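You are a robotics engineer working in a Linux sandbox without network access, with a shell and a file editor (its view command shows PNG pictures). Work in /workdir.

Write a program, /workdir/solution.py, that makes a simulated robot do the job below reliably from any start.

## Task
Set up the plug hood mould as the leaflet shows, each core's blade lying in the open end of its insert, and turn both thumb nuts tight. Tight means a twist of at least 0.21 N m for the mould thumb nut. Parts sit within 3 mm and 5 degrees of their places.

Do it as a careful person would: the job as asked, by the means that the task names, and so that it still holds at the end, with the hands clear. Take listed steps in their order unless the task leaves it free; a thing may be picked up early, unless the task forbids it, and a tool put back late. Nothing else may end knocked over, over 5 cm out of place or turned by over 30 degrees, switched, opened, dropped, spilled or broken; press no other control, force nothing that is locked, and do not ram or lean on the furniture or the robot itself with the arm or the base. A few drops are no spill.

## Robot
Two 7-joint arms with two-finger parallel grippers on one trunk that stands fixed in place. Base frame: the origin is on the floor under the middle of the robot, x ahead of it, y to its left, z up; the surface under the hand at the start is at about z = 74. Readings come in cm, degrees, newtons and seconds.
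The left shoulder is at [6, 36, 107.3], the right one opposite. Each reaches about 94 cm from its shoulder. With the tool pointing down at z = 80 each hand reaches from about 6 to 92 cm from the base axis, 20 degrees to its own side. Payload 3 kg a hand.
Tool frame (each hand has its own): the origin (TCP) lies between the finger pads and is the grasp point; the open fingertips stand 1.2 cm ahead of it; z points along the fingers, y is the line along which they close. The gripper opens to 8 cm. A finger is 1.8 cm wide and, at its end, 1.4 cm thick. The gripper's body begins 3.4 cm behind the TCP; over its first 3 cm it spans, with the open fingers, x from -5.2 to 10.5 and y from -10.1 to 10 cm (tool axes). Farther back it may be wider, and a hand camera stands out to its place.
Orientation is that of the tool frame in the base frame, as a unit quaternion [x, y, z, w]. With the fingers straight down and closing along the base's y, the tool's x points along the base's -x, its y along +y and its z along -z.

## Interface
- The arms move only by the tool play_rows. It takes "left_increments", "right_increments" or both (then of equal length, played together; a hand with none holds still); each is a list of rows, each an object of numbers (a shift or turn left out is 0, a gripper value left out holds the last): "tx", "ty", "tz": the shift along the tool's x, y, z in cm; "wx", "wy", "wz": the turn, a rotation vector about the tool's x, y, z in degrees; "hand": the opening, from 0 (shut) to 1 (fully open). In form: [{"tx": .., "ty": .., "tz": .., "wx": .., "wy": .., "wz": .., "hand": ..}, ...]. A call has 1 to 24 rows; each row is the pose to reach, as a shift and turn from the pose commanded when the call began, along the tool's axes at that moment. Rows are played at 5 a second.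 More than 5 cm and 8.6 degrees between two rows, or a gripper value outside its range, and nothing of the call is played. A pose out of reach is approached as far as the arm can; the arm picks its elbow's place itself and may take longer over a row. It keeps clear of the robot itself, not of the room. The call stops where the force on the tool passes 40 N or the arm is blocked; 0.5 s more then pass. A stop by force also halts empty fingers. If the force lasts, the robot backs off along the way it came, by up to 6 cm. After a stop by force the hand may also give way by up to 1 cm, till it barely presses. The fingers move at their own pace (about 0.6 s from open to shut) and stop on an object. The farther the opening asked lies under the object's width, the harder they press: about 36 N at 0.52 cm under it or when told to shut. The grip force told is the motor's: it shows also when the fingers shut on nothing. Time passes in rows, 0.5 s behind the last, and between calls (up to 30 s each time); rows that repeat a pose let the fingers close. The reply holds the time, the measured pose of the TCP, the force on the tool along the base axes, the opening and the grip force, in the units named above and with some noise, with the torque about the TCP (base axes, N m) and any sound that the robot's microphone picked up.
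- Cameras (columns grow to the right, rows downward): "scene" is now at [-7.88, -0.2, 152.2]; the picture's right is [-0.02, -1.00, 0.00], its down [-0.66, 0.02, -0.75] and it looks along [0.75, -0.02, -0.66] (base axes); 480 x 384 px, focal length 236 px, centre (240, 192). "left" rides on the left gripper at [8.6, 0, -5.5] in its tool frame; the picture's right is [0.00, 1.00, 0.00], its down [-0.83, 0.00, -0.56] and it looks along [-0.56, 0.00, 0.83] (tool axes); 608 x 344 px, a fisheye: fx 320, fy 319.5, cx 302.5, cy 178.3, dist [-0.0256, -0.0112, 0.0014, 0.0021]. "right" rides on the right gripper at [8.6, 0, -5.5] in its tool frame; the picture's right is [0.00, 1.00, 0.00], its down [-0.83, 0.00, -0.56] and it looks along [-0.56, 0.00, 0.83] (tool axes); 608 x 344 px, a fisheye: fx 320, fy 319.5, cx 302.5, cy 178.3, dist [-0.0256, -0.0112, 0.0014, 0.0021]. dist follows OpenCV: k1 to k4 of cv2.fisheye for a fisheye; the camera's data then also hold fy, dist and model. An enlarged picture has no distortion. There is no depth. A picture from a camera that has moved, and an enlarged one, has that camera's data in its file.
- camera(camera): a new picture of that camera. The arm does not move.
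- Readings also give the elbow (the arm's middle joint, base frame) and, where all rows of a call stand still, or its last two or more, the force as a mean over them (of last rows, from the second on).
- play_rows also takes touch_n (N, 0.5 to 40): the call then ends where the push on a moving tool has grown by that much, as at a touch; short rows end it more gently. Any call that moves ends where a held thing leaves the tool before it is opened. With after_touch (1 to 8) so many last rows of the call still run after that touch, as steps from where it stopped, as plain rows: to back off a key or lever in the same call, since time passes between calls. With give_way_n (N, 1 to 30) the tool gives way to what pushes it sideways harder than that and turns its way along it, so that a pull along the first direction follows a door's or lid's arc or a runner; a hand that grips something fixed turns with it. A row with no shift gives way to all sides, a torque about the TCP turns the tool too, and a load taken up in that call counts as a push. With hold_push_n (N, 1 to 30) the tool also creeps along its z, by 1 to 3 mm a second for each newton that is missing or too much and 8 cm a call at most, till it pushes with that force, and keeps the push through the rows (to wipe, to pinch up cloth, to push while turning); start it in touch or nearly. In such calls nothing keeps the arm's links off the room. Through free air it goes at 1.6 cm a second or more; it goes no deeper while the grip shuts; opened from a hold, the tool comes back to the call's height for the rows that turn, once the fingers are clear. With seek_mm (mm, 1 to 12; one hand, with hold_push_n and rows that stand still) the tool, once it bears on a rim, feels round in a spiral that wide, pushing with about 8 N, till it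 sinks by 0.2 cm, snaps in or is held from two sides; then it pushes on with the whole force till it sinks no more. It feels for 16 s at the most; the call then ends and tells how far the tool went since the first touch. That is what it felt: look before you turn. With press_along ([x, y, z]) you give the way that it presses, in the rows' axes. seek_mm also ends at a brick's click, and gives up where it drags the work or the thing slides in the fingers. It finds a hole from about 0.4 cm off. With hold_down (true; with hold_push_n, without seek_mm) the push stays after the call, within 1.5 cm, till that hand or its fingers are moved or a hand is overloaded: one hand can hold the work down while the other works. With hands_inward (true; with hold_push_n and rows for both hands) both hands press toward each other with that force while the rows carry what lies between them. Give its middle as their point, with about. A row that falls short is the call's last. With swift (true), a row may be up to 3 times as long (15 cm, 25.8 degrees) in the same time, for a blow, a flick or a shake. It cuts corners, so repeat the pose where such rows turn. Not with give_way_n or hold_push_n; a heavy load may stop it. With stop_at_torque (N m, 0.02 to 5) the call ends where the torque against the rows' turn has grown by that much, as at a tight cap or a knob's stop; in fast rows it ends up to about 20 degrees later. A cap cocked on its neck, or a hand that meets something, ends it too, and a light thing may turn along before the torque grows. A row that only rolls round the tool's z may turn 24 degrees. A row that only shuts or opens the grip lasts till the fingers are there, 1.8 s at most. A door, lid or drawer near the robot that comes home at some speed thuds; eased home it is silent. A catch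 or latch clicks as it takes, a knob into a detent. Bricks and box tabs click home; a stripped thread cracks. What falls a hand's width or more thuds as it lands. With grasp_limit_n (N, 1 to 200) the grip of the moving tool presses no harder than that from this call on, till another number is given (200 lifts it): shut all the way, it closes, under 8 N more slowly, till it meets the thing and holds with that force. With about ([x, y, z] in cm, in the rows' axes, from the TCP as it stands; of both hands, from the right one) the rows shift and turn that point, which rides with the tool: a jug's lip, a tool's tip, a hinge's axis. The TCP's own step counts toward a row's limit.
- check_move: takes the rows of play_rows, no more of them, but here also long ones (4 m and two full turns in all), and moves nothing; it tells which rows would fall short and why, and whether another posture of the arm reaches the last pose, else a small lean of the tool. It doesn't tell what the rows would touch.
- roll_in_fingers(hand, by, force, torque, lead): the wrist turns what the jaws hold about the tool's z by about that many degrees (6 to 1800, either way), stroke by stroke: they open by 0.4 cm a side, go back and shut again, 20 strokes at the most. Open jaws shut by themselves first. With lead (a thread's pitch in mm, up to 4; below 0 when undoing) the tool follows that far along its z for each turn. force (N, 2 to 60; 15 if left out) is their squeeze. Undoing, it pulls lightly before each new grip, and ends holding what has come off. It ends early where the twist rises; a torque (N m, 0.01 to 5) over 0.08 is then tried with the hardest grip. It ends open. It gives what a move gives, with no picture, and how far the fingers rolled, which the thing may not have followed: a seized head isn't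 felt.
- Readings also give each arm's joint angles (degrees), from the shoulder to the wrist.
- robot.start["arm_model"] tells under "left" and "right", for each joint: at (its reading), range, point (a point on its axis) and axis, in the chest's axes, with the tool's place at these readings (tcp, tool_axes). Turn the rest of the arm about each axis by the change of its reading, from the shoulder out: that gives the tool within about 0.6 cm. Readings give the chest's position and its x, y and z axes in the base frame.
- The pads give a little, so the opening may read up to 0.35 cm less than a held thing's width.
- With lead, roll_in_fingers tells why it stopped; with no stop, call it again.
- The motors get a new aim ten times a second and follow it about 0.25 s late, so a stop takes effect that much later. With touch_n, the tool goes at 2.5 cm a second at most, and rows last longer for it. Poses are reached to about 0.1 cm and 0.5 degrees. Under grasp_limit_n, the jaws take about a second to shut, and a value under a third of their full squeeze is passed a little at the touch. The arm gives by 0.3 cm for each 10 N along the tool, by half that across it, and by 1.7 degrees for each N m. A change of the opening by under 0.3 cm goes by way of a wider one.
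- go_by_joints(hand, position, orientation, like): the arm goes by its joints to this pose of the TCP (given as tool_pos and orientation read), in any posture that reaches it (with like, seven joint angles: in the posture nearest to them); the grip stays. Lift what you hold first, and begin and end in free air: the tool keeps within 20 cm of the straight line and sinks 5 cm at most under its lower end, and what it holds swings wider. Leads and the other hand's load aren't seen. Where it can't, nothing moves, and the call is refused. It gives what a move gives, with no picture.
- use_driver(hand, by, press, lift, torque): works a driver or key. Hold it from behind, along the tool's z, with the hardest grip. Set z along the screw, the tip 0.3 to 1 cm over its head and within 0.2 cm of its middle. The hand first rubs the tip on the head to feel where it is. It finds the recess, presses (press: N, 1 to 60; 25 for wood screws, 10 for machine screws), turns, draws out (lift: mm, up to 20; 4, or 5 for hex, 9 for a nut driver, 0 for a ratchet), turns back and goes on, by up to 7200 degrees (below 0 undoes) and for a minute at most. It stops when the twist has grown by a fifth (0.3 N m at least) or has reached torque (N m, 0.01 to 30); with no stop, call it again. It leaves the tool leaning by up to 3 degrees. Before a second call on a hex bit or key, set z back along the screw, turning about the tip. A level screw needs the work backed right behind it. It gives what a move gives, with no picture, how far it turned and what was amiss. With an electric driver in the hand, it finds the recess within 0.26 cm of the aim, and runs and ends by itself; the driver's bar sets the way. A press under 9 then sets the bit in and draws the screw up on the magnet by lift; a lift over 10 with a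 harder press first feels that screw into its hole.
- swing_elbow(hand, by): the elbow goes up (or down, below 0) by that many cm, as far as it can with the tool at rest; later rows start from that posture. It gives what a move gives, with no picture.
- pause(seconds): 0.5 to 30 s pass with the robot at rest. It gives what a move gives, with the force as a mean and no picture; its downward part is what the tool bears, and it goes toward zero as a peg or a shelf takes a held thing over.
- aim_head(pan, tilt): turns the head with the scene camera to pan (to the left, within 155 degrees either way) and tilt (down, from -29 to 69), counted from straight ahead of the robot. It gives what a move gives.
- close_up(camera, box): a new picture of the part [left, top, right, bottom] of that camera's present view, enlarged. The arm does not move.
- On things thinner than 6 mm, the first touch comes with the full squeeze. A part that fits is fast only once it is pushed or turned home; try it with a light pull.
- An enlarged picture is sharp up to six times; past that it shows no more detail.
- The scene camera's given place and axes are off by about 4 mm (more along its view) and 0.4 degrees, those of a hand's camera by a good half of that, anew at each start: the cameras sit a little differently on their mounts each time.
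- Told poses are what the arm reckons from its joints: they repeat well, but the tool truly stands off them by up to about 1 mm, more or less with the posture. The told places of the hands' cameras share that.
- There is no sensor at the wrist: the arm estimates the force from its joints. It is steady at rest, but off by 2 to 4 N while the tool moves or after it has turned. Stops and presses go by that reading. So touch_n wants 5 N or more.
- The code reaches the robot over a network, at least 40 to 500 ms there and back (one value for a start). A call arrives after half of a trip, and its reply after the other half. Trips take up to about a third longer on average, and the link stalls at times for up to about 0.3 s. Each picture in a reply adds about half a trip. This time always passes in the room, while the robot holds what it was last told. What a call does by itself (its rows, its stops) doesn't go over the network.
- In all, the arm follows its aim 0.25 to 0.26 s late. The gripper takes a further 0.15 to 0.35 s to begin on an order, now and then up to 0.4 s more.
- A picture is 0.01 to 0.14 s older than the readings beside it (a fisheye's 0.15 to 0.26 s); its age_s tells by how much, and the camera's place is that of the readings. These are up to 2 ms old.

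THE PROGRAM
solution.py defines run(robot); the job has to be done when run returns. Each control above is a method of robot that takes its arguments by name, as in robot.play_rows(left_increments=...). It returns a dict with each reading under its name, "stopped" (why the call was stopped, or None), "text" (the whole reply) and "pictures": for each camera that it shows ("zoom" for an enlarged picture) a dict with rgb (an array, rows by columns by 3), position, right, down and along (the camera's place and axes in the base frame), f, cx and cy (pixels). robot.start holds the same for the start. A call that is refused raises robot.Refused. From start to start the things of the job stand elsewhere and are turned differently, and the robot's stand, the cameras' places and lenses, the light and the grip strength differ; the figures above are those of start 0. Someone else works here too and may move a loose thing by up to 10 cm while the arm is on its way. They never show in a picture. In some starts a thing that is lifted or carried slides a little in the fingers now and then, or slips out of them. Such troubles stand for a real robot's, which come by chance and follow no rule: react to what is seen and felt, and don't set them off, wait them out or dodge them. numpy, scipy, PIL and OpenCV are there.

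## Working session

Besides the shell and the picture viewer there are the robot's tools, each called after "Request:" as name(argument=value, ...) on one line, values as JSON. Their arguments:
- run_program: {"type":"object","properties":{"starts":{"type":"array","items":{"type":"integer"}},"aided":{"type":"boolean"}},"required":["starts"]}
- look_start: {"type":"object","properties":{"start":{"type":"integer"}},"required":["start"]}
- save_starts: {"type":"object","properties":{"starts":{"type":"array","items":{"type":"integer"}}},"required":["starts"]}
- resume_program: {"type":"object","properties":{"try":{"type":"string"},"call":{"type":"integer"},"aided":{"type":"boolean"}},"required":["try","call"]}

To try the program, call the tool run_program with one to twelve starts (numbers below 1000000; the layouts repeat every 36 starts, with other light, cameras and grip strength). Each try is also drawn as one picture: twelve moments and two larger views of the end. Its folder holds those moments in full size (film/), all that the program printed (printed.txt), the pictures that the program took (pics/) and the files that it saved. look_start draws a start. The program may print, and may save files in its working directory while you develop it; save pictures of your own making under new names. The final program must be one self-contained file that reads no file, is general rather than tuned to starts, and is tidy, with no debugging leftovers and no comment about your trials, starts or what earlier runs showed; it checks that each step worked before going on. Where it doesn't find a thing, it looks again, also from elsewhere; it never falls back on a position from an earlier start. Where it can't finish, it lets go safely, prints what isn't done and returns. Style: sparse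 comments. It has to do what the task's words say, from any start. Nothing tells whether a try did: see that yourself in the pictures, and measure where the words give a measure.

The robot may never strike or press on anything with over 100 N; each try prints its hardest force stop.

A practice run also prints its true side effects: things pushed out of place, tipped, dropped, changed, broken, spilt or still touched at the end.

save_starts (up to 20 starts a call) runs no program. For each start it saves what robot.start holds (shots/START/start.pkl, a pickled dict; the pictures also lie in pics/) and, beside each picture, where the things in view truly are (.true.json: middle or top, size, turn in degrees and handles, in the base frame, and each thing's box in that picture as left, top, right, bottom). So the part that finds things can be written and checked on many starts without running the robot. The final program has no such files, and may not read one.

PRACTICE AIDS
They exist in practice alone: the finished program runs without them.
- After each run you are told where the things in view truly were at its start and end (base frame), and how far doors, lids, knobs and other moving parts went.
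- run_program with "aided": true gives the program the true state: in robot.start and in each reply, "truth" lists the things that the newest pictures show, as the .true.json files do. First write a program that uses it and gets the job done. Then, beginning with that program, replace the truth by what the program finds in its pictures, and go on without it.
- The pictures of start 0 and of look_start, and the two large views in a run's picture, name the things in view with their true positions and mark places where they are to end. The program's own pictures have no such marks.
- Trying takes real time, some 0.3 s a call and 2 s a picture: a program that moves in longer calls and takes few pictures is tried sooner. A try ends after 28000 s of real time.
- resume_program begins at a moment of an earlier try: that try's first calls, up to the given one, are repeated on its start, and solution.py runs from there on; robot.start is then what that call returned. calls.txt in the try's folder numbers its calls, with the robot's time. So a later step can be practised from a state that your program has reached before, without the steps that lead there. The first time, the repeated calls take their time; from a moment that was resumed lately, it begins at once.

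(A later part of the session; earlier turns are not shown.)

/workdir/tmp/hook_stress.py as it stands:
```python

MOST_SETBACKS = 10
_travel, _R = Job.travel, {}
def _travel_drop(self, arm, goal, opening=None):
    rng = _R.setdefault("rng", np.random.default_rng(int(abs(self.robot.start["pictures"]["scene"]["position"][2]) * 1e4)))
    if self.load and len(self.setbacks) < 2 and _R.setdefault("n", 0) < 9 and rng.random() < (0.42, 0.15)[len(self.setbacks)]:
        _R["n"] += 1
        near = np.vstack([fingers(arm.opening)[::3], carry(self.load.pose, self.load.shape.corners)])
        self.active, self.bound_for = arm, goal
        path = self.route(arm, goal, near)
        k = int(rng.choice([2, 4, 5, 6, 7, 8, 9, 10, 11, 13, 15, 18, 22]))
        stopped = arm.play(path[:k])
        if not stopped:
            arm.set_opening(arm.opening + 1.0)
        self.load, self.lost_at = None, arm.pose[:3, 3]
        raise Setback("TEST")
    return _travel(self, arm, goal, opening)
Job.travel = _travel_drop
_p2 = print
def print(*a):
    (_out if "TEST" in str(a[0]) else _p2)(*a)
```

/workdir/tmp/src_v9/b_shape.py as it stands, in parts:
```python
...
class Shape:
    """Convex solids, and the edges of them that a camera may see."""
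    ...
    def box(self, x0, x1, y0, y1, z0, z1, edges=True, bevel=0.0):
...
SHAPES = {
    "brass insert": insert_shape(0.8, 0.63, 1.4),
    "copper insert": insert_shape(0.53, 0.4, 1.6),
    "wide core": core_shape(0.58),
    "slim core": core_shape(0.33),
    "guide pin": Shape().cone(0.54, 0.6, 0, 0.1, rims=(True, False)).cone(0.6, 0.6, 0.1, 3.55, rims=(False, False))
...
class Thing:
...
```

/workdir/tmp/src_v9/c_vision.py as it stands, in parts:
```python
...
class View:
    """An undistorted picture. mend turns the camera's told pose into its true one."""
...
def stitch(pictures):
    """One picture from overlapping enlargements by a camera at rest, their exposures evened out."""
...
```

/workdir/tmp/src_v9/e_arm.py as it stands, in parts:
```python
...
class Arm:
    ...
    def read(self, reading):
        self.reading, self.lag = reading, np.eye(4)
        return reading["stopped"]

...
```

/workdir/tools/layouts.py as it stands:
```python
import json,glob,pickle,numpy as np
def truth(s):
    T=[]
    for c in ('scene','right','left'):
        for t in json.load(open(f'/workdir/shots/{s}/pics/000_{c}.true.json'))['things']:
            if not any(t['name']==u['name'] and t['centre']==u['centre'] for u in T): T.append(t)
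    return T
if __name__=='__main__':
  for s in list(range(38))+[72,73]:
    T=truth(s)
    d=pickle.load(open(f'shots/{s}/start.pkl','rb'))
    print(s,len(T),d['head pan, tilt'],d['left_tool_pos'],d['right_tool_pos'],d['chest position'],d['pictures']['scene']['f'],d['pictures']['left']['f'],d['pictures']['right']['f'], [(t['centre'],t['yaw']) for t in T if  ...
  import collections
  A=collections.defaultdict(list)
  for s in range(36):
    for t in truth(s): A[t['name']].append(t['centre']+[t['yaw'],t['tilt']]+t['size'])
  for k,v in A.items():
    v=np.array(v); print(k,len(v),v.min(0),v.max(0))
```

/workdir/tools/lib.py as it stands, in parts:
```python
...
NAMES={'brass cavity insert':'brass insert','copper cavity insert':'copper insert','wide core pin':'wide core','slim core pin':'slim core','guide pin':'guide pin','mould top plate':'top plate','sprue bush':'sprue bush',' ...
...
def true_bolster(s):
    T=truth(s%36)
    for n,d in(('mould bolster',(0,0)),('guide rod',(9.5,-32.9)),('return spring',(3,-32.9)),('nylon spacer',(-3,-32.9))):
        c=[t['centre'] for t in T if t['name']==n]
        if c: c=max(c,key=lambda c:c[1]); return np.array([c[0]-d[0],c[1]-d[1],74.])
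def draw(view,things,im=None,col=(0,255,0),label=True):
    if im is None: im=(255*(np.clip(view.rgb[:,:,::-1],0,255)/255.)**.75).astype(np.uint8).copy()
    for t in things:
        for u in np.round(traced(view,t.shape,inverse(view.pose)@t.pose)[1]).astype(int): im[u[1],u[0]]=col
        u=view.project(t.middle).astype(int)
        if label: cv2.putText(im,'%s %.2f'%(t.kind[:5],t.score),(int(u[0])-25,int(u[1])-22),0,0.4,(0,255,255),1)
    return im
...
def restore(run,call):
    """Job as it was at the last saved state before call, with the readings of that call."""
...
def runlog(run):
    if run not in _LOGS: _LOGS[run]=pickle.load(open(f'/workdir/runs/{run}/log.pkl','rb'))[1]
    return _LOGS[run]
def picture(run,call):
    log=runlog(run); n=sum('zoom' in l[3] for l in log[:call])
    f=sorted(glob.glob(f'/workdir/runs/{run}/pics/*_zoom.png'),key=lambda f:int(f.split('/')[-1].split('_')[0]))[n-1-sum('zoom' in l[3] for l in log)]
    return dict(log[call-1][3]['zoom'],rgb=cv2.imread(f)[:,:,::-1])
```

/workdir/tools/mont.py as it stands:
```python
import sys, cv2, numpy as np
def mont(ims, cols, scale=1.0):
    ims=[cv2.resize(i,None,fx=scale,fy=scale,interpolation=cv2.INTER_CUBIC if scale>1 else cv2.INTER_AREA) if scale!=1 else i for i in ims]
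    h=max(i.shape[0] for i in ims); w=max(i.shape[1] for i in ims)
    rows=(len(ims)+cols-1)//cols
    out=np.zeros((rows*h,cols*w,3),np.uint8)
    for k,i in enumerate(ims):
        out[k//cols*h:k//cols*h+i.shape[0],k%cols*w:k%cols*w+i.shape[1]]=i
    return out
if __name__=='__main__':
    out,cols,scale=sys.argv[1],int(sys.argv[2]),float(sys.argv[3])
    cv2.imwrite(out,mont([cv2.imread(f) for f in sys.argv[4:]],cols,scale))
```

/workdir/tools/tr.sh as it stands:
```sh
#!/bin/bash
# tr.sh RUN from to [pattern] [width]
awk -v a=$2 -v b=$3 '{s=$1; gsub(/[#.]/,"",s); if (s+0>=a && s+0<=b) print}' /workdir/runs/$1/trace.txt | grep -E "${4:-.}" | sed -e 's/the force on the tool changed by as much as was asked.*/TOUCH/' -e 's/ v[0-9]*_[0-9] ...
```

```bash
cd /workdir && cat > tmp/q.py <<'E'
exec(open('tools/lib.py').read())
log=runlog('031_start245')
for i,l in enumerate(log[:125]):
    T=l[2].get('truth') or []
    s=[(t['name'][:12],t['centre']) for t in T if 'brass' in t['name'] or 'bolster' in t['name'] or 'plate' in t['name']]
    if s and i>55: print(i+1,l[0],s)
print(sorted({t['name'] for l in log for t in (l[2].get('truth') or [])}))
E
python3 tmp/q.py; ls runs/031_start245 | grep -v -E 'jpg|pkl'; cat runs/031_start245/printed.txt | head -30
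```

```text
57 play_rows [('brass cavity', [69.3, -6.4, 76.4]), ('brass cavity', [69.2, 17.4, 75.0]), ('mould top pl', [79.5, -1.8, 74.8]), ('mould bolste', [68.0, -1.0, 77.6])]
58 play_rows [('brass cavity', [69.3, -6.4, 76.4]), ('brass cavity', [69.2, 17.4, 75.0]), ('mould top pl', [79.5, -1.8, 74.8]), ('mould bolste', [68.0, -1.0, 77.6])]
59 play_rows [('brass cavity', [69.3, -6.4, 76.4]), ('brass cavity', [69.2, 17.4, 75.0]), ('mould top pl', [79.5, -1.8, 74.8]), ('mould bolste', [68.0, -1.0, 77.6])]
60 play_rows [('brass cavity', [69.3, -6.4, 76.4]), ('brass cavity', [69.2, 17.4, 75.0]), ('mould top pl', [79.5, -1.8, 74.8]), ('mould bolste', [68.0, -1.0, 77.6])]
61 play_rows [('brass cavity', [69.3, -6.4, 79.4]), ('brass cavity', [69.2, 17.4, 75.0]), ('mould top pl', [79.5, -1.8, 74.8]), ('mould bolste', [68.0, -1.0, 77.6])]
62 play_rows [('brass cavity', [69.3, -6.4, 78.5]), ('brass cavity', [69.2, 17.4, 75.0]), ('mould top pl', [79.5, -1.8, 74.8]), ('mould bolste', [68.0, -1.0, 77.6])]
63 close_up [('brass cavity', [69.3, -6.4, 78.5]), ('brass cavity', [69.2, 17.4, 75.0]), ('mould top pl', [79.5, -1.8, 74.8]), ('mould bolste', [68.0, -1.0, 77.6])]
64 play_rows [('brass cavity', [69.3, -6.4, 77.7]), ('brass cavity', [69.2, 17.4, 75.0]), ('mould top pl', [79.5, -1.8, 74.8]), ('mould bolste', [68.0, -1.0, 77.6])]
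65 play_rows [('brass cavity', [69.3, -6.4, 76.4]), ('brass cavity', [69.2, 17.4, 75.0]), ('mould top pl', [79.5, -1.8, 74.8]), ('mould bolste', [68.0, -1.0, 77.6])]
66 play_rows [('brass cavity', [69.3, -6.4, 76.4]), ('brass cavity', [69.2, 17.4, 75.0]), ('mould top pl', [79.5, -1.8, 74.8]), ('mould bolste', [68.0, -1.0, 77.6])]
67 play_rows [('brass cavity', [69.3, -6.4, 76.4]), ('brass cavity', [69.2, 17.4, 75.0]), ('mould top pl', [79.5, -1.8, 74.8]), ('mould bolste', [68.0, -1.0, 77.6])]
68 close_up [('brass cavity', [69.3, -6.4, 76.4]), ('brass cavity', [69.2, 17.4, 75.0]), ('mould top pl', [79.5, -1.8, 74.8]), ('mould bolste', [68.0, -1.0, 77.6])]
69 play_rows [('brass cavity', [69.3, -6.4, 76.4]), ('brass cavity', [69.2, 17.4, 75.0]), ('mould top pl', [79.5, -1.8, 74.8])]
70 play_rows [('brass cavity', [69.3, -6.4, 76.4]), ('brass cavity', [69.2, 17.4, 75.0]), ('mould top pl', [79.5, -1.8, 74.8])]
71 play_rows [('brass cavity', [69.3, -6.4, 76.4]), ('brass cavity', [69.2, 17.4, 75.0]), ('mould top pl', [79.5, -1.8, 74.8]), ('mould bolste', [68.0, -1.0, 77.6])]
72 play_rows [('brass cavity', [69.3, -6.4, 76.4]), ('brass cavity', [69.2, 17.4, 75.0]), ('mould top pl', [79.5, -1.8, 74.8]), ('mould bolste', [68.0, -1.0, 77.6])]
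73 close_up [('brass cavity', [69.3, -6.4, 76.4]), ('brass cavity', [69.2, 17.4, 75.0]), ('mould top pl', [79.5, -1.8, 74.8]), ('mould bolste', [68.0, -1.0, 77.6])]
74 play_rows [('brass cavity', [69.3, -6.4, 76.4]), ('brass cavity', [69.2, 17.4, 75.0]), ('mould top pl', [79.5, -1.8, 74.8]), ('mould bolste', [68.0, -1.0, 77.6])]
75 play_rows [('brass cavity', [69.3, -6.4, 76.4]), ('brass cavity', [69.2, 17.4, 75.0]), ('mould top pl', [79.5, -1.8, 74.8]), ('mould bolste', [68.0, -1.0, 77.6])]
76 play_rows [('brass cavity', [69.3, -6.4, 76.4]), ('brass cavity', [69.2, 17.4, 75.0]), ('mould top pl', [79.5, -1.8, 74.8]), ('mould bolste', [68.0, -1.0, 77.6])]
77 play_rows [('brass cavity', [69.3, -6.4, 76.4]), ('brass cavity', [69.2, 17.4, 75.0]), ('mould top pl', [79.5, -1.8, 74.8]), ('mould bolste', [68.0, -1.0, 77.6])]
78 play_rows [('brass cavity', [69.3, -6.4, 76.4]), ('brass cavity', [69.1, 17.4, 75.0]), ('mould top pl', [79.5, -1.8, 74.8]), ('mould bolste', [68.0, -1.0, 77.6])]
79 play_rows [('brass cavity', [69.3, -6.4, 76.4]), ('brass cavity', [69.0, 17.4, 78.0]), ('mould top pl', [79.5, -1.8, 74.8]), ('mould bolste', [68.0, -1.0, 77.6])]
80 play_rows [('brass cavity', [69.3, -6.4, 76.4]), ('brass cavity', [69.2, 4.4, 78.5]), ('mould top pl', [79.5, -1.8, 74.8]), ('mould bolste', [68.0, -1.0, 77.6])]
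81 swing_elbow [('brass cavity', [69.3, -6.4, 76.4]), ('brass cavity', [69.2, 4.4, 78.6]), ('mould top pl', [79.5, -1.8, 74.8]), ('mould bolste', [68.0, -1.0, 77.6])]
82 close_up [('brass cavity', [69.3, -6.4, 76.4]), ('brass cavity', [69.2, 4.4, 78.6]), ('mould top pl', [79.5, -1.8, 74.8]), ('mould bolste', [68.0, -1.0, 77.6])]
83 play_rows [('brass cavity', [69.3, -6.4, 76.4]), ('brass cavity', [69.3, 4.4, 77.7]), ('mould top pl', [79.5, -1.8, 74.8]), ('mould bolste', [68.0, -1.0, 77.6])]
84 play_rows [('brass cavity', [69.3, -6.4, 76.4]), ('brass cavity', [69.3, 4.5, 76.4]), ('mould top pl', [79.5, -1.8, 74.8]), ('mould bolste', [68.0, -1.0, 77.6])]
85 play_rows [('brass cavity', [69.3, -6.4, 76.4]), ('brass cavity', [69.3, 4.5, 76.4]), ('mould top pl', [79.5, -1.8, 74.8]), ('mould bolste', [68.0, -1.0, 77.6])]
86 play_rows [('brass cavity', [69.3, -6.4, 76.4]), ('brass cavity', [69.3, 4.5, 76.4]), ('mould top pl', [79.5, -1.8, 74.8]), ('mould bolste', [68.0, -1.0, 77.6])]
87 close_up [('brass cavity', [69.3, -6.4, 76.4]), ('brass cavity', [69.3, 4.5, 76.4]), ('mould top pl', [79.5, -1.8, 74.8]), ('mould bolste', [68.0, -1.0, 77.6])]
88 play_rows [('brass cavity', [69.3, -6.4, 76.4]), ('brass cavity', [69.3, 4.5, 76.4]), ('mould top pl', [79.5, -1.8, 74.8]), ('mould bolste', [68.0, -1.0, 77.6])]
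89 close_up [('brass cavity', [69.3, -6.4, 76.4]), ('brass cavity', [69.3, 4.5, 76.4]), ('mould top pl', [79.5, -1.8, 74.8]), ('mould bolste', [68.0, -1.0, 77.6])]
90 play_rows [('brass cavity', [69.3, -6.4, 76.4]), ('brass cavity', [69.3, 4.5, 76.4]), ('mould top pl', [79.5, -1.8, 74.8]), ('mould bolste', [68.0, -1.0, 77.6])]
91 play_rows [('brass cavity', [69.3, -6.4, 76.4]), ('brass cavity', [69.3, 4.5, 76.4]), ('mould top pl', [79.5, -1.8, 74.8]), ('mould bolste', [68.0, -1.0, 77.6])]
92 play_rows [('brass cavity', [69.3, -6.4, 76.4]), ('brass cavity', [69.3, 4.5, 76.4]), ('mould top pl', [79.5, -1.8, 74.8]), ('mould bolste', [68.0, -1.0, 77.6])]
93 play_rows [('brass cavity', [69.3, -6.4, 76.4]), ('brass cavity', [69.3, 4.5, 76.4]), ('mould top pl', [79.5, -1.8, 74.8]), ('mould bolste', [68.0, -1.0, 77.6])]
94 play_rows [('brass cavity', [69.3, -6.4, 76.4]), ('brass cavity', [69.3, 4.5, 76.4]), ('mould top pl', [79.5, -1.8, 74.8]), ('mould bolste', [68.0, -1.0, 77.6])]
95 play_rows [('brass cavity', [69.3, -6.4, 76.4]), ('brass cavity', [69.3, 4.5, 76.4]), ('mould top pl', [79.5, -1.8, 74.8]), ('mould bolste', [68.0, -1.0, 77.6])]
96 play_rows [('brass cavity', [69.2, -8.0, 76.4]), ('brass cavity', [69.3, 2.7, 76.4]), ('mould top pl', [79.5, -1.8, 74.8]), ('mould bolste', [67.9, -2.6, 77.6])]
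97 play_rows [('brass cavity', [69.2, -8.0, 76.4]), ('brass cavity', [69.3, 2.7, 76.4]), ('mould top pl', [79.5, -1.8, 74.8]), ('mould bolste', [67.9, -2.6, 77.6])]
98 play_rows [('brass cavity', [69.2, -8.0, 76.4]), ('brass cavity', [69.3, 2.7, 76.4]), ('mould top pl', [79.5, -1.8, 74.8]), ('mould bolste', [67.9, -2.6, 77.6])]
99 play_rows [('brass cavity', [69.2, -8.0, 76.4]), ('brass cavity', [69.3, 2.7, 76.4]), ('mould top pl', [79.5, -1.8, 74.8]), ('mould bolste', [67.9, -2.6, 77.6])]
100 play_rows [('brass cavity', [69.2, -8.0, 76.4]), ('brass cavity', [69.3, 2.7, 76.4]), ('mould top pl', [79.5, -1.8, 74.8])]
101 play_rows [('brass cavity', [69.2, -8.0, 76.4]), ('brass cavity', [69.3, 2.7, 76.4]), ('mould top pl', [79.5, -1.8, 74.8])]
102 close_up [('brass cavity', [69.2, -8.0, 76.4]), ('brass cavity', [69.3, 2.7, 76.4]), ('mould top pl', [79.5, -1.8, 74.8])]
103 close_up [('brass cavity', [69.2, -8.0, 76.4]), ('brass cavity', [69.3, 2.7, 76.4]), ('mould top pl', [79.5, -1.8, 74.8])]
104 close_up [('brass cavity', [69.2, -8.0, 76.4]), ('brass cavity', [69.3, 2.7, 76.4]), ('mould top pl', [79.5, -1.8, 74.8])]
105 close_up [('brass cavity', [69.2, -8.0, 76.4]), ('brass cavity', [69.3, 2.7, 76.4]), ('mould top pl', [79.5, -1.8, 74.8])]
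106 close_up [('brass cavity', [69.2, -8.0, 76.4]), ('brass cavity', [69.3, 2.7, 76.4]), ('mould top pl', [79.5, -1.8, 74.8])]
107 close_up [('brass cavity', [69.2, -8.0, 76.4]), ('brass cavity', [69.3, 2.7, 76.4]), ('mould top pl', [79.5, -1.8, 74.8])]
108 play_rows [('brass cavity', [69.2, -8.0, 76.4]), ('brass cavity', [69.3, 2.7, 76.4]), ('mould top pl', [79.5, -1.8, 74.8]), ('mould bolste', [67.9, -2.6, 77.6])]
109 play_rows [('brass cavity', [69.2, -8.0, 76.4]), ('brass cavity', [69.3, 2.7, 76.4]), ('mould top pl', [79.5, -1.8, 74.8]), ('mould bolste', [67.9, -2.6, 77.6])]
110 close_up [('brass cavity', [69.2, -8.0, 76.4]), ('brass cavity', [69.3, 2.7, 76.4]), ('mould top pl', [79.5, -1.8, 74.8]), ('mould bolste', [67.9, -2.6, 77.6])]
111 play_rows [('brass cavity', [69.2, -8.0, 76.4]), ('brass cavity', [69.3, 2.7, 76.4]), ('mould top pl', [79.5, -1.8, 74.8]), ('mould bolste', [67.9, -2.6, 77.6])]
112 play_rows [('brass cavity', [69.2, -8.0, 76.4]), ('brass cavity', [69.3, 2.7, 76.4]), ('mould top pl', [79.5, -1.8, 74.8]), ('mould bolste', [67.9, -2.6, 77.6])]
113 play_rows [('brass cavity', [69.2, -8.0, 76.4]), ('brass cavity', [69.3, 2.7, 76.4]), ('mould top pl', [79.5, -1.8, 74.8]), ('mould bolste', [67.9, -2.6, 77.6])]
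114 play_rows [('brass cavity', [69.2, -8.0, 76.4]), ('brass cavity', [69.3, 2.7, 76.4]), ('mould top pl', [79.5, -1.8, 74.8]), ('mould bolste', [67.9, -2.6, 77.6])]
115 play_rows [('brass cavity', [69.2, -8.0, 76.4]), ('brass cavity', [69.3, 2.7, 76.4]), ('mould top pl', [79.5, -1.8, 74.8]), ('mould bolste', [67.9, -2.6, 77.6])]
116 play_rows [('brass cavity', [69.2, -8.0, 76.4]), ('brass cavity', [69.3, 2.7, 76.4]), ('mould top pl', [79.5, -1.8, 74.8]), ('mould bolste', [67.9, -2.6, 77.6])]
117 play_rows [('brass cavity', [69.2, -8.0, 76.4]), ('brass cavity', [69.3, 2.7, 76.4]), ('mould top pl', [79.5, -1.8, 74.8]), ('mould bolste', [67.9, -2.6, 77.6])]
118 close_up [('brass cavity', [69.2, -8.0, 76.4]), ('brass cavity', [69.3, 2.7, 76.4]), ('mould top pl', [79.5, -1.8, 74.8]), ('mould bolste', [67.9, -2.6, 77.6])]
119 play_rows [('brass cavity', [69.2, -8.0, 76.4]), ('brass cavity', [69.3, 2.7, 76.4]), ('mould top pl', [79.5, -1.8, 74.8]), ('mould bolste', [67.9, -2.6, 77.6])]
120 play_rows [('brass cavity', [69.2, -8.0, 76.4]), ('brass cavity', [69.3, 2.7, 76.4]), ('mould top pl', [79.5, -1.8, 74.8]), ('mould bolste', [67.9, -2.6, 77.6])]
121 play_rows [('brass cavity', [69.2, -8.0, 76.4]), ('brass cavity', [69.3, 2.7, 76.4]), ('mould top pl', [79.5, -1.8, 74.8]), ('mould bolste', [67.9, -2.6, 77.6])]
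122 play_rows [('brass cavity', [69.2, -8.0, 76.4]), ('brass cavity', [69.3, 2.7, 76.4]), ('mould top pl', [79.5, -1.8, 74.8]), ('mould bolste', [67.9, -2.6, 77.6])]
123 close_up [('brass cavity', [69.2, -8.0, 76.4]), ('brass cavity', [69.3, 2.7, 76.4]), ('mould top pl', [79.5, -1.8, 74.8]), ('mould bolste', [67.9, -2.6, 77.6])]
124 play_rows [('brass cavity', [69.2, -8.0, 76.4]), ('brass cavity', [69.3, 2.7, 76.4]), ('mould top pl', [79.5, -1.8, 74.8]), ('mould bolste', [67.9, -2.6, 77.6])]
125 close_up [('brass cavity', [69.2, -8.0, 76.4]), ('brass cavity', [69.3, 2.7, 76.4]), ('mould top pl', [79.5, -1.8, 74.8]), ('mould bolste', [67.9, -2.6, 77.6])]
['brass cavity insert', 'copper cavity insert', 'guide pin', 'guide pin block', 'mould bolster', 'mould leaflet', 'mould thumb nut', 'mould top plate', 'nylon spacer', 'return spring', 'slim core pin', 'sprue bush', 'sprue bush block', 'wide core pin']
calls.txt
film
film.png
pics
printed.txt
solution.py
trace.txt
#285 guide pin: no guide pin is within reach
#552 The mould is set up and both thumb nuts are tight.
#552 END calls 552 cpu 233 real 2101
```

```bash
cd /workdir && sed -i 's/carry(self.load.pose, self.load.shape.corners)\])/carry(self.load.pose, np.vstack([self.load.shape.corners, self.load.shape.points]))])/' tmp/hook_stress.py && tools/tr.sh 031_start239 118 170 . 250; cat runs/031_start239/printed.txt
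```

```text
#118 look [wide core[ 68.68 -28.85  75.53] h173 t0 s0.83 e15.8 {-0.02 -0.05 -0.07 h-0 T0}; wide core[ 68.68 -28.85  75.53] h173 t0 s0.83 e15.8 {-0.02 -0.05 -0.07 h0 T0}; slim core[ 68.7  -28.77  75.55] h171 t180 s0.64 e10.3 {WRONG -18.00 -2.27 -0.05 
#118 inspect right wide core[ 68.57 -28.78  75.55] h173 t0 s0.65 e10.3 {-0.13 0.02 -0.05 h-0 T0} -> wide core[ 68.68 -28.85  75.53] h173 t0 s0.83 e15.8 {-0.02 -0.05 -0.07 h-0 T0} (0.8s) 
#118 plan wide core[ 68.68 -28.85  75.53] h173 t0 s0.83 e15.8 {-0.02 -0.05 -0.07 h-0 T0} wide core@-5.4 -> Move(right c2.68 w1.6 hc0.7 open3.8/2.8 pick y83 l7 end y-90 l7 SEAT sl0 at[0.  0.  3.3]) (0.3s) 
   .119 play r n4  t268 [69.5, -27.93, 83.7] F [2.0, -0.8, 0.4] w 3.82 0.0 q [-1, 35, 10, 105, -19, 44, -61] 
   .120 play r n7 {'touch_n': 8} t270 [70.51, -28.88, 80.69] F [0.2, 0.0, -0.1] w 3.82 0.0 q [-1, 40, 9, 102, -20, 42, -62] 
   .121 play r n7 {'touch_n': 8} t272 [70.51, -28.94, 77.64] F [-1.5, -0.2, 0.0] w 3.82 0.0 q [-1, 43, 9, 101, -21, 40, -61] 
   .122 play r n2  t274 [70.51, -28.96, 77.63] F [-1.5, -0.2, 0.7] w 3.82 0.1 q [-1, 43, 9, 101, -21, 40, -61] 
   .123 play r n1  t275 [70.49, -28.97, 77.63] F [-0.7, 0.1, -0.4] w 1.55 26.2 q [-1, 44, 9, 100, -21, 40, -61] 
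   .124 play r n4  t276 [70.51, -28.9, 80.64] F [0.8, 0.5, -1.8] w 1.55 26.5 q [-1, 40, 10, 102, -20, 42, -62] 
   .125 play r n20  t282 [56.96, -8.88, 86.05] F [-0.2, 1.5, -1.1] w 1.55 26.5 q [20, 24, 9, 120, -9, 39, 9] 
   .126 play r n20  t286 [59.28, -7.23, 83.84] F [-4.5, 1.7, -2.9] w 1.55 25.7 q [32, 28, -5, 117, 17, 32, 104] 
   .127 play r n4  t288 [60.85, -6.45, 82.95] F [-6.1, -2.2, 30.4] w 1.58 25.8 q [32, 32, -4, 114, 17, 31, 104] 
   .128 play r n3  t289 [60.89, -6.45, 82.94] F [-6.0, -1.6, 30.6] w 1.58 26.1 q [32, 32, -4, 114, 17, 31, 104] 
   .129 play r n8 {'touch_n': 20} t291 [60.43, -6.39, 84.66] F [2.2, -0.4, -2.8] w 1.58 26.1 q [33, 29, -5, 114, 16, 34, 105] 
   .130 play r n13  t294 [43.56, -3.74, 79.13] F [1.6, -0.8, -0.7] w 1.55 25.8 q [35, 23, 6, 137, 17, 19, 85] 
#131 load [-0.02 -0.04 -0.11  0.68  0.36 -0.48] 0.710 slid [-0.09 -0.02 -0.15  1.2   2.83 -0.86] 0.821 wide core[45.02 -2.8  77.12] h30 t1 s0.71 e0.0 {0.02 -0.00 -0.08 h0 T4}
   .132 play r n3  t296 [43.55, -3.67, 78.34] F [1.1, -0.7, -0.2] w 1.55 26.0 q [36, 24, 5, 138, 17, 17, 85] 
   .133 play r n8 {'touch_n': 7} t298 [43.57, -3.7, 77.51] F [1.5, 0.9, 1.0] w 1.55 26.1 q [35, 26, 6, 137, 17, 16, 85] 
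   .134 play r n1  t300 [43.57, -3.7, 77.51] F [0.6, -0.2, 1.4] w 2.74 0.1 q [35, 26, 6, 137, 17, 16, 85] 
   .135 play r n9  t303 [43.57, -3.69, 83.51] F [1.1, 0.3, -1.6] w 2.77 0.1 q [36, 16, 4, 139, 15, 23, 88] 
#135 set_down right [43.41 -3.78 73.95  0.    0.   29.81] 2.800 -> None (0.1s) 
   .136 play r n20  t307 [36.58, -43.8, 103.74] F [3.1, -2.2, -0.4] w 2.77 0.0 q [9, -44, -23, 160, -17, 63, 6] 
   .137 play r n5  t309 [35.94, -48.03, 105.91] F [1.9, -2.2, 1.5] w 2.77 0.0 q [8, -46, -28, 157, -21, 67, -4] 
#143 found [top plate[75.21 -0.82 74.75] h-1 t0 s0.89 e65.9 {-0.09 0.08 -0.05 h0 T0}; sprue bush[48.61  6.8  75.17] h0 t0 s0.81 e12.1 {0.11 -0.00 -0.03 h0 T0}; slim core[ 53.95 -14.24  75.55] h-46 t0 s0.74 e11.5 {-0.05 0.06 -0.05 h0 T0}; slim core[ 8
#143 survey [leaflet[94.01  4.41 86.93] h1 t0 s0.82 e40.9; leaflet[ 95.87 -70.5   86.85] h-0 t0 s0.72 e22.3; rack[ 69.91 -36.6   85.95] h-0 t0 s0.63 e94.8; pin block[77.92 18.74 74.84] h0 t0 s0.84 e29.3; bush block[ 77.37 -20.63  74.75] h-0 t0 s0.90 
#143 recover wide core@-5.4 -> None (23.1s) 
#143 ===== wide core@-5.4 
#143 plan wide core[44.97 -2.89 75.55] h30 t0 s0.00 e0.0 {-0.03 -0.19 -0.05 h1 T0} wide core@-5.4 -> Move(left c0.48 w1.6 hc0.0 open3.8/2.8 pick y30 l0 end y-0 l0 SEAT sl0 at[0.  0.  2.6]) (0.1s) 
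#143 plan wide core[96.82 38.82 75.55] h-159 t0 s0.48 e7.7 {WRONG 34.72 45.62 -2.05 h-164 T37} wide core@-5.4 -> Move(left c10.33 w1.7 hc3.2 open3.9/3.9 pick y-171 l42 end y-171 l42 DRAG sl0 at[4.1 0.  2.4]) (24.3s) 
   .144 play l n20  t345 [42.12, 5.19, 86.76] F [-1.0, -0.1, 0.8] w 4.97 0.0 q [30, 9, 10, 142, -4, 29, 68] 
   .145 play l n7  t347 [43.41, -3.76, 82.78] F [0.8, 1.6, 1.0] w 4.97 0.0 q [39, 23, 7, 128, -6, 29, 80] 
#146 look [wide core[44.98 -2.66 75.57] h29 t0 s0.75 e9.5 {-0.02 0.04 -0.03 h-0 T0}; wide core[44.96 -2.7  75.56] h29 t0 s0.69 e8.4 {-0.04 -0.00 -0.04 h0 T0}; wide core[44.98 -2.66 75.58] h29 t180 s0.64 e7.0 {WRONG -0.02 0.04 -0.02 h0 T0}]
#146 inspect left wide core[44.97 -2.89 75.55] h30 t0 s0.00 e0.0 {-0.03 -0.19 -0.05 h1 T0} -> wide core[44.98 -2.66 75.57] h29 t0 s0.75 e9.5 {-0.02 0.04 -0.03 h-0 T0} (0.5s) 
#146 plan wide core[44.98 -2.66 75.57] h29 t0 s0.75 e9.5 {-0.02 0.04 -0.03 h-0 T0} wide core@-5.4 -> Move(left c0.11 w1.6 hc0.0 open3.8/2.8 pick y29 l0 end y-0 l0 SEAT sl0 at[0.  0.  2.6]) (0.1s) 
   .147 play l n4  t349 [43.38, -3.5, 82.78] F [-1.4, 0.6, 0.2] w 3.78 0.1 q [38, 23, 8, 128, -6, 29, 80] 
   .148 play l n6 {'touch_n': 8} t351 [43.4, -3.49, 79.86] F [0.5, 0.6, -0.4] w 3.78 0.1 q [39, 27, 7, 127, -7, 26, 80] 
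   .149 play l n7 {'touch_n': 8} t353 [43.42, -3.55, 76.84] F [1.4, -1.1, -1.1] w 3.78 0.2 q [40, 32, 6, 126, -8, 23, 81] 
   .150 play l n2  t354 [43.43, -3.54, 76.85] F [1.5, -1.2, -0.8] w 3.78 0.1 q [40, 32, 6, 126, -8, 23, 81] 
   .151 play l n1  t355 [43.43, -3.55, 76.84] F [2.0, -0.8, -0.9] w 1.58 25.9 q [40, 32, 6, 126, -8, 23, 81] 
   .152 play l n5  t357 [43.43, -3.54, 79.79] F [0.7, -0.2, -1.7] w 1.58 26.1 q [39, 27, 6, 127, -7, 26, 80] 
   .153 play l n11  t360 [60.5, -6.42, 80.81] F [0.3, 0.7, 7.0] w 1.58 26.1 q [29, 45, 10, 93, -10, 43, 44] 
#154 load [-0.03  0.01  0.02  0.11  0.46 -0.15] 0.800 slid [-0.09  0.01  0.06  0.15  0.55 -0.19] 0.811 wide core[62.31 -6.43 79.52] h-0 t1 s0.80 e0.0 {0.01 -0.03 -0.08 h-0 T1}
#154 aim [ 0.01 -0.    0.03 -0.03 -0.05  0.15] [0.85 1.  ]
   .155 play l n5  t361 [60.61, -6.49, 80.67] F [-1.8, 0.2, 28.0] w 1.58 26.0 q [29, 45, 10, 92, -11, 43, 44] 
   .156 play l n20 {'touch_n': 7} t363 [60.64, -6.35, 80.66] F [-0.3, 1.4, 2.2] w 1.58 26.2 q [30, 45, 10, 93, -11, 42, 44] stopped in row 3 (left hand): TOUCH
   .157 play l n20 {'touch_n': 7} t364 [60.31, -6.37, 80.65] F [1.0, 0.0, -1.5] w 1.58 25.9 q [29, 45, 10, 93, -11, 42, 44] stopped in row 5 (left hand): TOUCH
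#157 short [-0.04 -0.02  2.39] [0. 0.] 
   .158 play l n4  t366 [60.36, -6.45, 80.62] F [-2.5, 3.6, 17.5] w 1.58 26.3 q [29, 45, 10, 93, -11, 42, 44] 
   .159 play l n2  t367 [60.41, -6.48, 80.61] F [-4.5, 3.2, 22.3] w 1.58 26.1 q [29, 45, 10, 93, -11, 42, 44] 
#160 load [-0.01  0.01 -0.11 -0.02 -0.49  0.3 ] 0.774 slid [-0.01  0.01 -0.11 -0.01 -0.63  0.37] 0.781 wide core[62.25 -6.49 79.45] h-0 t1 s0.77 e0.0 {0.05 0.01 -0.15 h1 T1}
#160 aim [ 0.02 -0.02  0.01 -0.06 -0.06  0.14] [0.84 1.  ]
   .161 play l n4  t368 [60.62, -6.52, 80.65] F [1.1, 1.0, 1.6] w 1.58 26.2 q [29, 46, 10, 92, -10, 43, 44] stopped in row 4 (left hand): the force on the tool passed its limit at 44 N (the readings are from after the stop); the commanded pose is now
   .162 play l n3  t370 [60.63, -6.52, 80.65] F [1.3, 1.7, 1.9] w 1.58 25.7 q [29, 46, 10, 92, -10, 43, 44] 
   .163 play l n7 {'touch_n': 20} t372 [60.7, -6.55, 84.01] F [0.0, -2.3, -2.3] w 1.58 26.4 q [29, 42, 10, 92, -10, 46, 43] 
   .164 play l n13  t375 [43.26, -2.93, 78.01] F [-1.7, -0.9, -1.6] w 1.58 25.9 q [35, 30, 10, 128, -12, 23, 55] 
#165 load [-0.04  0.02 -0.01 -0.02  0.17 -0.02] 0.839 slid [-0.05  0.02 -0.   -0.04  0.19 -0.02] 0.840 wide core[45.12 -2.91 76.84] h-0 t0 s0.84 e0.0 {0.12 -0.01 -0.16 h1 T0}
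   .166 play l n3  t376 [43.17, -2.88, 77.42] F [0.4, -3.1, -1.3] w 1.58 26.3 q [35, 30, 10, 128, -13, 22, 55] 
   .167 play l n7 {'touch_n': 7} t378 [43.19, -2.98, 76.68] F [0.2, 1.8, 1.3] w 1.58 26.0 q [36, 32, 9, 127, -13, 22, 56] 
   .168 play l n1  t380 [43.15, -2.9, 76.53] F [-0.4, 1.1, -0.8] w 2.77 0.0 q [36, 32, 9, 128, -13, 21, 56] 
   .169 play l n9  t382 [43.19, -2.88, 82.42] F [-0.7, -0.1, -1.4] w 2.77 0.0 q [34, 23, 12, 130, -10, 28, 53] 
#169 set_down left [43.17 -2.88 73.95  0.    0.   -0.19] 2.800 -> None (0.1s) 
   .170 play l n20  t387 [37.25, 39.18, 101.77] F [-1.1, 0.7, 0.0] w 2.77 0.0 q [4, -41, -10, 164, -7, 57, 0] 
#127 wide core: the arm fell short
#161 wide core: stopped in row 4 (left hand): the force on the tool passed its limit at 44 N (t
#261 slim core: the slim core is not in the fingers
#373 top plate: stopped in row 5 (right hand): the held thing left the tool; the commanded pose
#419 top plate: no top plate is within reach
#612 thumb nut: the thumb nut is not where it was seen
#625 thumb nut: the thumb nut is not where it was seen
#695 The mould is set up and both thumb nuts are tight.
#695 END calls 695 cpu 522 real 3000
```

```bash
cd /workdir && cat > tmp/q.py <<'E'
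exec(open('tools/lib.py').read())
from collections import defaultdict
D=defaultdict(list)
for s in range(36):
    B=true_bolster(s)
    for t in truth(s):
        if t['name'] not in NAMES:
            D[t['name']].append((s,np.round(np.array(t['centre'])-B,1).tolist(),t.get('size'),t['yaw']))
for k,v in D.items():
    print(k,len(v)); 
    for x in v[:4]: print('   ',x)
    print('   range',np.min([x[1] for x in v],0),np.max([x[1] for x in v],0))
E
python3 tmp/q.py; grep -n -E "88\.[12].*-30\.[01]" runs/031_start244/trace.txt | cut -c1-260 | head -8; cat runs/031_start244/printed.txt
```

```text
mould bolster 15
    (0, [0.0, 0.0, 3.6], [25.0, 9.0, 7.2], -90.0)
    (1, [0.0, 0.0, 3.6], [25.0, 9.0, 7.2], -90.0)
    (5, [0.0, 0.0, 3.6], [25.0, 9.0, 7.2], -90.0)
    (6, [0.0, 0.0, 3.6], [25.0, 9.0, 7.2], -90.0)
   range [0.  0.  3.6] [0.  0.  3.6]
nylon spacer 21
    (0, [-3.0, -32.9, 4.3], [2.1, 2.1, 2.6], -90.0)
    (1, [-3.0, -32.9, 4.3], [2.1, 2.1, 2.6], -90.0)
    (3, [-3.0, -32.9, 4.3], [2.1, 2.1, 2.6], -90.0)
    (4, [-3.0, -32.9, 4.3], [2.1, 2.1, 2.6], -90.0)
   range [ -3.  -32.9   4.3] [ -3.  -32.9   4.3]
guide rod 18
    (2, [9.5, -32.9, 10.2], [1.2, 1.2, 19.7], -90.0)
    (4, [9.5, -32.9, 10.2], [1.2, 1.2, 19.7], -90.0)
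    (5, [9.5, -32.9, 10.2], [1.2, 1.2, 19.7], -90.0)
    (7, [9.5, -32.9, 10.2], [1.2, 1.2, 19.7], -90.0)
   range [  9.5 -32.9  10.2] [  9.5 -32.9  10.2]
press iron 10
    (2, [17.0, -35.7, 13.8], [2.7, 2.7, 20.4], -90.0)
    (7, [17.0, -35.7, 13.8], [2.7, 2.7, 20.4], -90.0)
    (16, [17.0, -35.7, 13.8], [2.7, 2.7, 20.4], -90.0)
    (18, [17.0, -35.7, 13.8], [2.7, 2.7, 20.4], -90.0)
   range [ 17.  -35.7  13.8] [ 17.  -35.7  13.8]
return spring 6
    (3, [3.0, -32.9, 5.0], [1.9, 1.9, 4.0], -90.0)
    (11, [3.0, -32.9, 5.0], [1.9, 1.9, 4.0], -90.0)
    (17, [3.0, -32.9, 5.0], [1.9, 1.9, 4.0], -90.0)
    (32, [3.0, -32.9, 5.0], [1.9, 1.9, 4.0], -90.0)
   range [  3.  -32.9   5. ] [  3.  -32.9   5. ]
guide pin block 2
    (6, [15.0, 19.7, 0.9], [6.0, 10.0, 1.8], -90.0)
    (12, [15.0, 19.7, 0.9], [6.0, 10.0, 1.8], -90.0)
   range [15.  19.7  0.9] [15.  19.7  0.9]
415:#341 found [top plate[77.83 10.57 74.79] h1 t0 s0.87 e61.2 {-0.07 -0.13 -0.01 h0 T0}; sprue bush[86.41 -2.02 75.22] h0 t0 s0.73 e10.5 {-0.09 -0.12 0.02 h0 T0}; thumb nut[84.92 12.35 74.78] h0 t0 s0.72 e8.3 {-0.08 -0.15 -0.02 h0 T0}; thumb nut[87.9   3.74 7
419:#341 plan slim core[ 88.22 -30.1   78.57] h-106 t180 s0.60 e6.6 {WRONG 21.02 -37.40 1.57 h0 T0} slim core@1.8 -> Move(right c9.90 w0.7 hc2.0 open2.9/1.9 pick y74 l45 end y60 l45 SHIFT sl0 at[4.1 0.  1.6]) (3.8s) 
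441:#364 found [top plate[77.83 10.56 74.79] h1 t0 s0.87 e61.3 {-0.07 -0.14 -0.01 h0 T0}; sprue bush[86.42 -2.03 75.22] h0 t0 s0.73 e10.5 {-0.08 -0.13 0.02 h0 T0}; thumb nut[84.92 12.35 74.78] h0 t0 s0.71 e8.2 {-0.08 -0.15 -0.02 h0 T0}; thumb nut[87.9   3.74 7
445:#364 plan slim core[ 88.24 -30.12  78.57] h-107 t180 s0.60 e6.6 {WRONG 21.04 -37.42 1.57 h0 T0} slim core@1.8 -> Move(right c9.70 w0.7 hc2.0 open2.9/1.9 pick y-107 l53 end y-150 l38 SHIFT sl0 at[4.1 0.  1.6]) (4.0s) 
449:#367 inspect right slim core[ 88.24 -30.12  78.57] h-107 t180 s0.60 e6.6 {WRONG 21.04 -37.42 1.57 h0 T0} -> slim core[ 89.06 -29.86  79.82] h-97 t90 s0.54 e5.3 {WRONG 21.86 -37.16 2.82 h0 T0} (2.3s) 
459:#379 found [top plate[77.83 10.57 74.79] h1 t0 s0.87 e61.5 {-0.07 -0.13 -0.01 h0 T0}; sprue bush[86.41 -2.02 75.22] h0 t0 s0.73 e10.4 {-0.09 -0.12 0.02 h0 T0}; thumb nut[84.92 12.35 74.78] h0 t0 s0.71 e8.2 {-0.08 -0.15 -0.02 h0 T0}; thumb nut[87.9   3.74 7
#342 slim core: stopped in row 19 (right hand): the force on the tool passed its limit at 40 N 
#355 slim core: the slim core is not where it was seen
#370 slim core: the slim core is not where it was seen
#791 The mould is set up and both thumb nuts are tight.
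#791 END calls 791 cpu 449 real 3169
```

View /workdir/runs/031_start244/film.png

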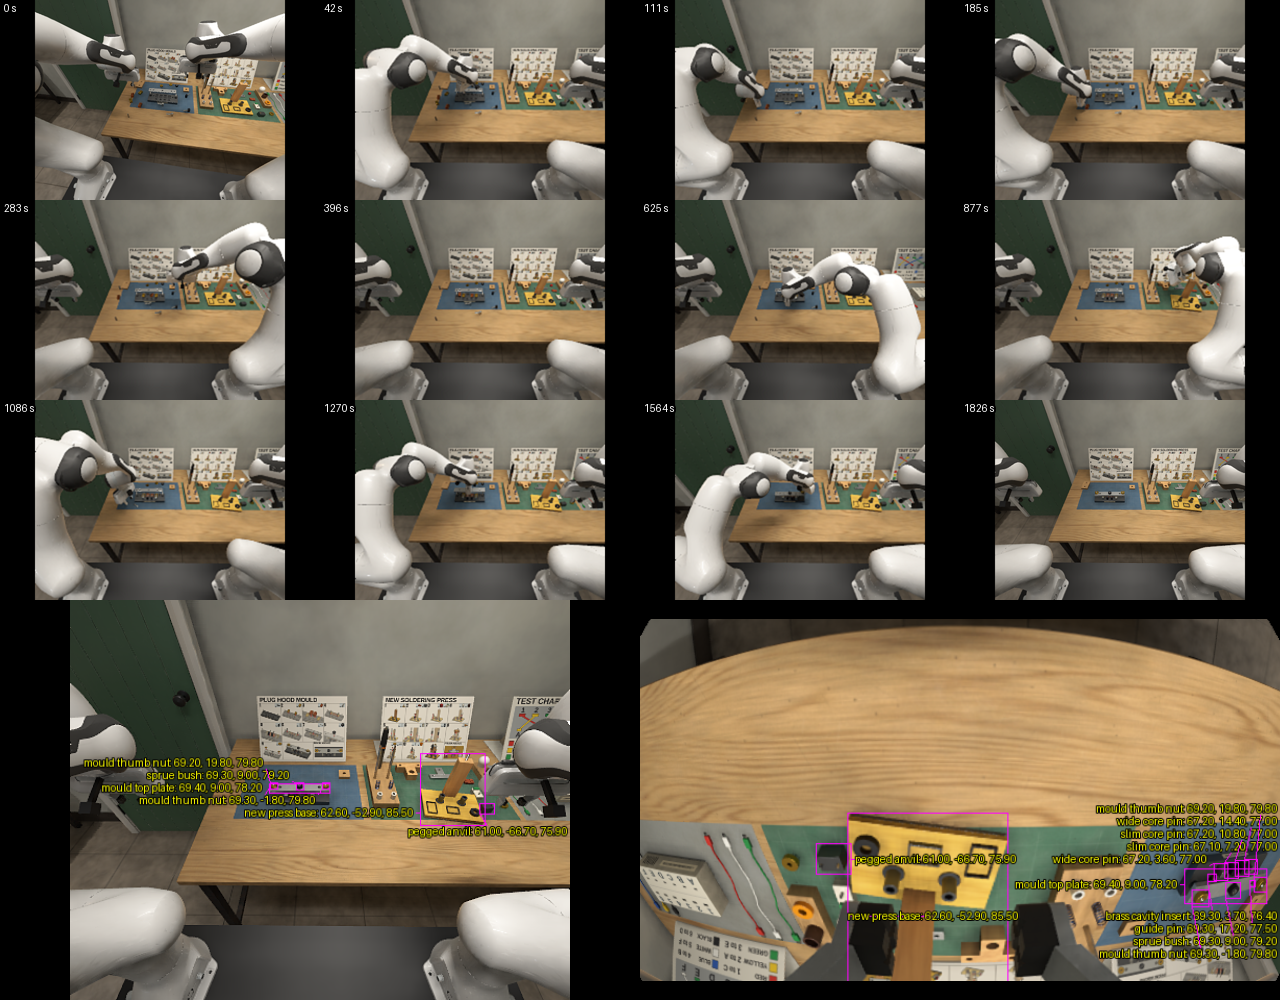

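```bash
cd /workdir && cat > tmp/q.py <<'E'
exec(open('tools/lib.py').read())
from collections import defaultdict
import os
D=defaultdict(dict)
for run in sorted(glob.glob('runs/02[3-7]_start*'))[:60]:
    s=int(run.split('start')[1]); B=true_bolster(s)
    try: start,log=pickle.load(open(run+'/log.pkl','rb'))
    except Exception: continue
    for T in [start.get('truth') or []]+[l[2].get('truth') or [] for l in log]:
        for t in T:
            if t['name'] not in NAMES:
                D[t['name']].setdefault(s,(np.round(np.array(t['centre'])-B,1).tolist(),t.get('size'),t['yaw']))
for k,v in D.items():
    v=list(v.values())
    print(k,len(v),v[0],'range',np.min([x[0] for x in v],0),np.max([x[0] for x in v],0))
E
python3 tmp/q.py; grep -h -A3 -i "press base" shots/*/*.true.json shots/*/pics/*.true.json 2>/dev/null | head -8
```

```text
nylon spacer 56 ([-3.0, -32.9, 4.3], [2.1, 2.1, 2.6], -90.0) range [ -3.  -38.5   4.3] [ -3.  -32.9   4.3]
return spring 52 ([3.0, -32.9, 5.0], [1.9, 1.9, 4.0], -90.0) range [  3.  -32.9   5. ] [  3.  -32.9   5. ]
mould bolster 56 ([0.0, 0.0, 3.6], [25.0, 9.0, 7.2], -90.0) range [0.  0.  3.6] [0.  0.  3.6]
sprue bush block 56 ([14.5, -19.7, 0.8], [5.0, 5.0, 1.6], -90.0) range [ 11.3 -21.3   0.8] [ 14.5 -19.7   0.8]
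guide pin block 56 ([10.6, 25.7, 0.9], [6.0, 10.0, 1.8], -67.0) range [10.6 17.9  0.9] [16.9 25.7  0.9]
guide rod 51 ([9.5, -38.5, 10.2], [1.2, 1.2, 19.7], -90.0) range [  9.5 -38.5  10.2] [  9.5 -32.9  10.2]
press iron 23 ([17.0, -35.7, 13.8], [2.7, 2.7, 20.4], -90.0) range [ 17.  -35.7  13.8] [ 17.  -35.7  13.8]
mould leaflet 56 ([34.4, 0.0, 13.3], [42.0, 19.3, 26.5], -90.0) range [31.9 -7.  13.3] [34.4  8.9 13.3]
new press base 4 ([-1.0, -58.5, 11.5], [22.0, 15.0, 23.0], -90.0) range [ -1.  -58.5  11.5] [ -1.  -58.5  11.5]
rod stand 5 ([7.0, -35.7, 6.5], [10.4, 26.0, 13.0], -90.0) range [  7.  -35.7   6.5] [  7.  -35.7   6.5]
pegged anvil 2 ([-7.0, -75.7, 1.9], [4.0, 3.0, 3.8], -86.0) range [ -7.  -75.7   1.9] [ -7.  -75.7   1.9]
```

```bash
cd /workdir && cat > tmp/q.py <<'E'
exec(open('tools/lib.py').read())
run='031_start244'
log=runlog(run)
calls=[i+1 for i,l in enumerate(log) if l[0]=='close_up' and l[1]['camera']=='scene'][:6]
pic=stitch([picture(run,c) for c in calls])
j=restore(run,60)
v=View(pic,j.head_mend)
SHAPES['press']=Shape(0.5).box(-8.5,6.5,-69.5,-47.5,0,2).box(2,6.5,-61,-56,2,23)
im=draw(v,[Thing('press',j.bolster.pose)]+j.fixtures)
cv2.imwrite('tmp/p.png',im); print(im.shape)
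E
python3 tmp/q.py
```

```text
(741, 1392, 3)
```

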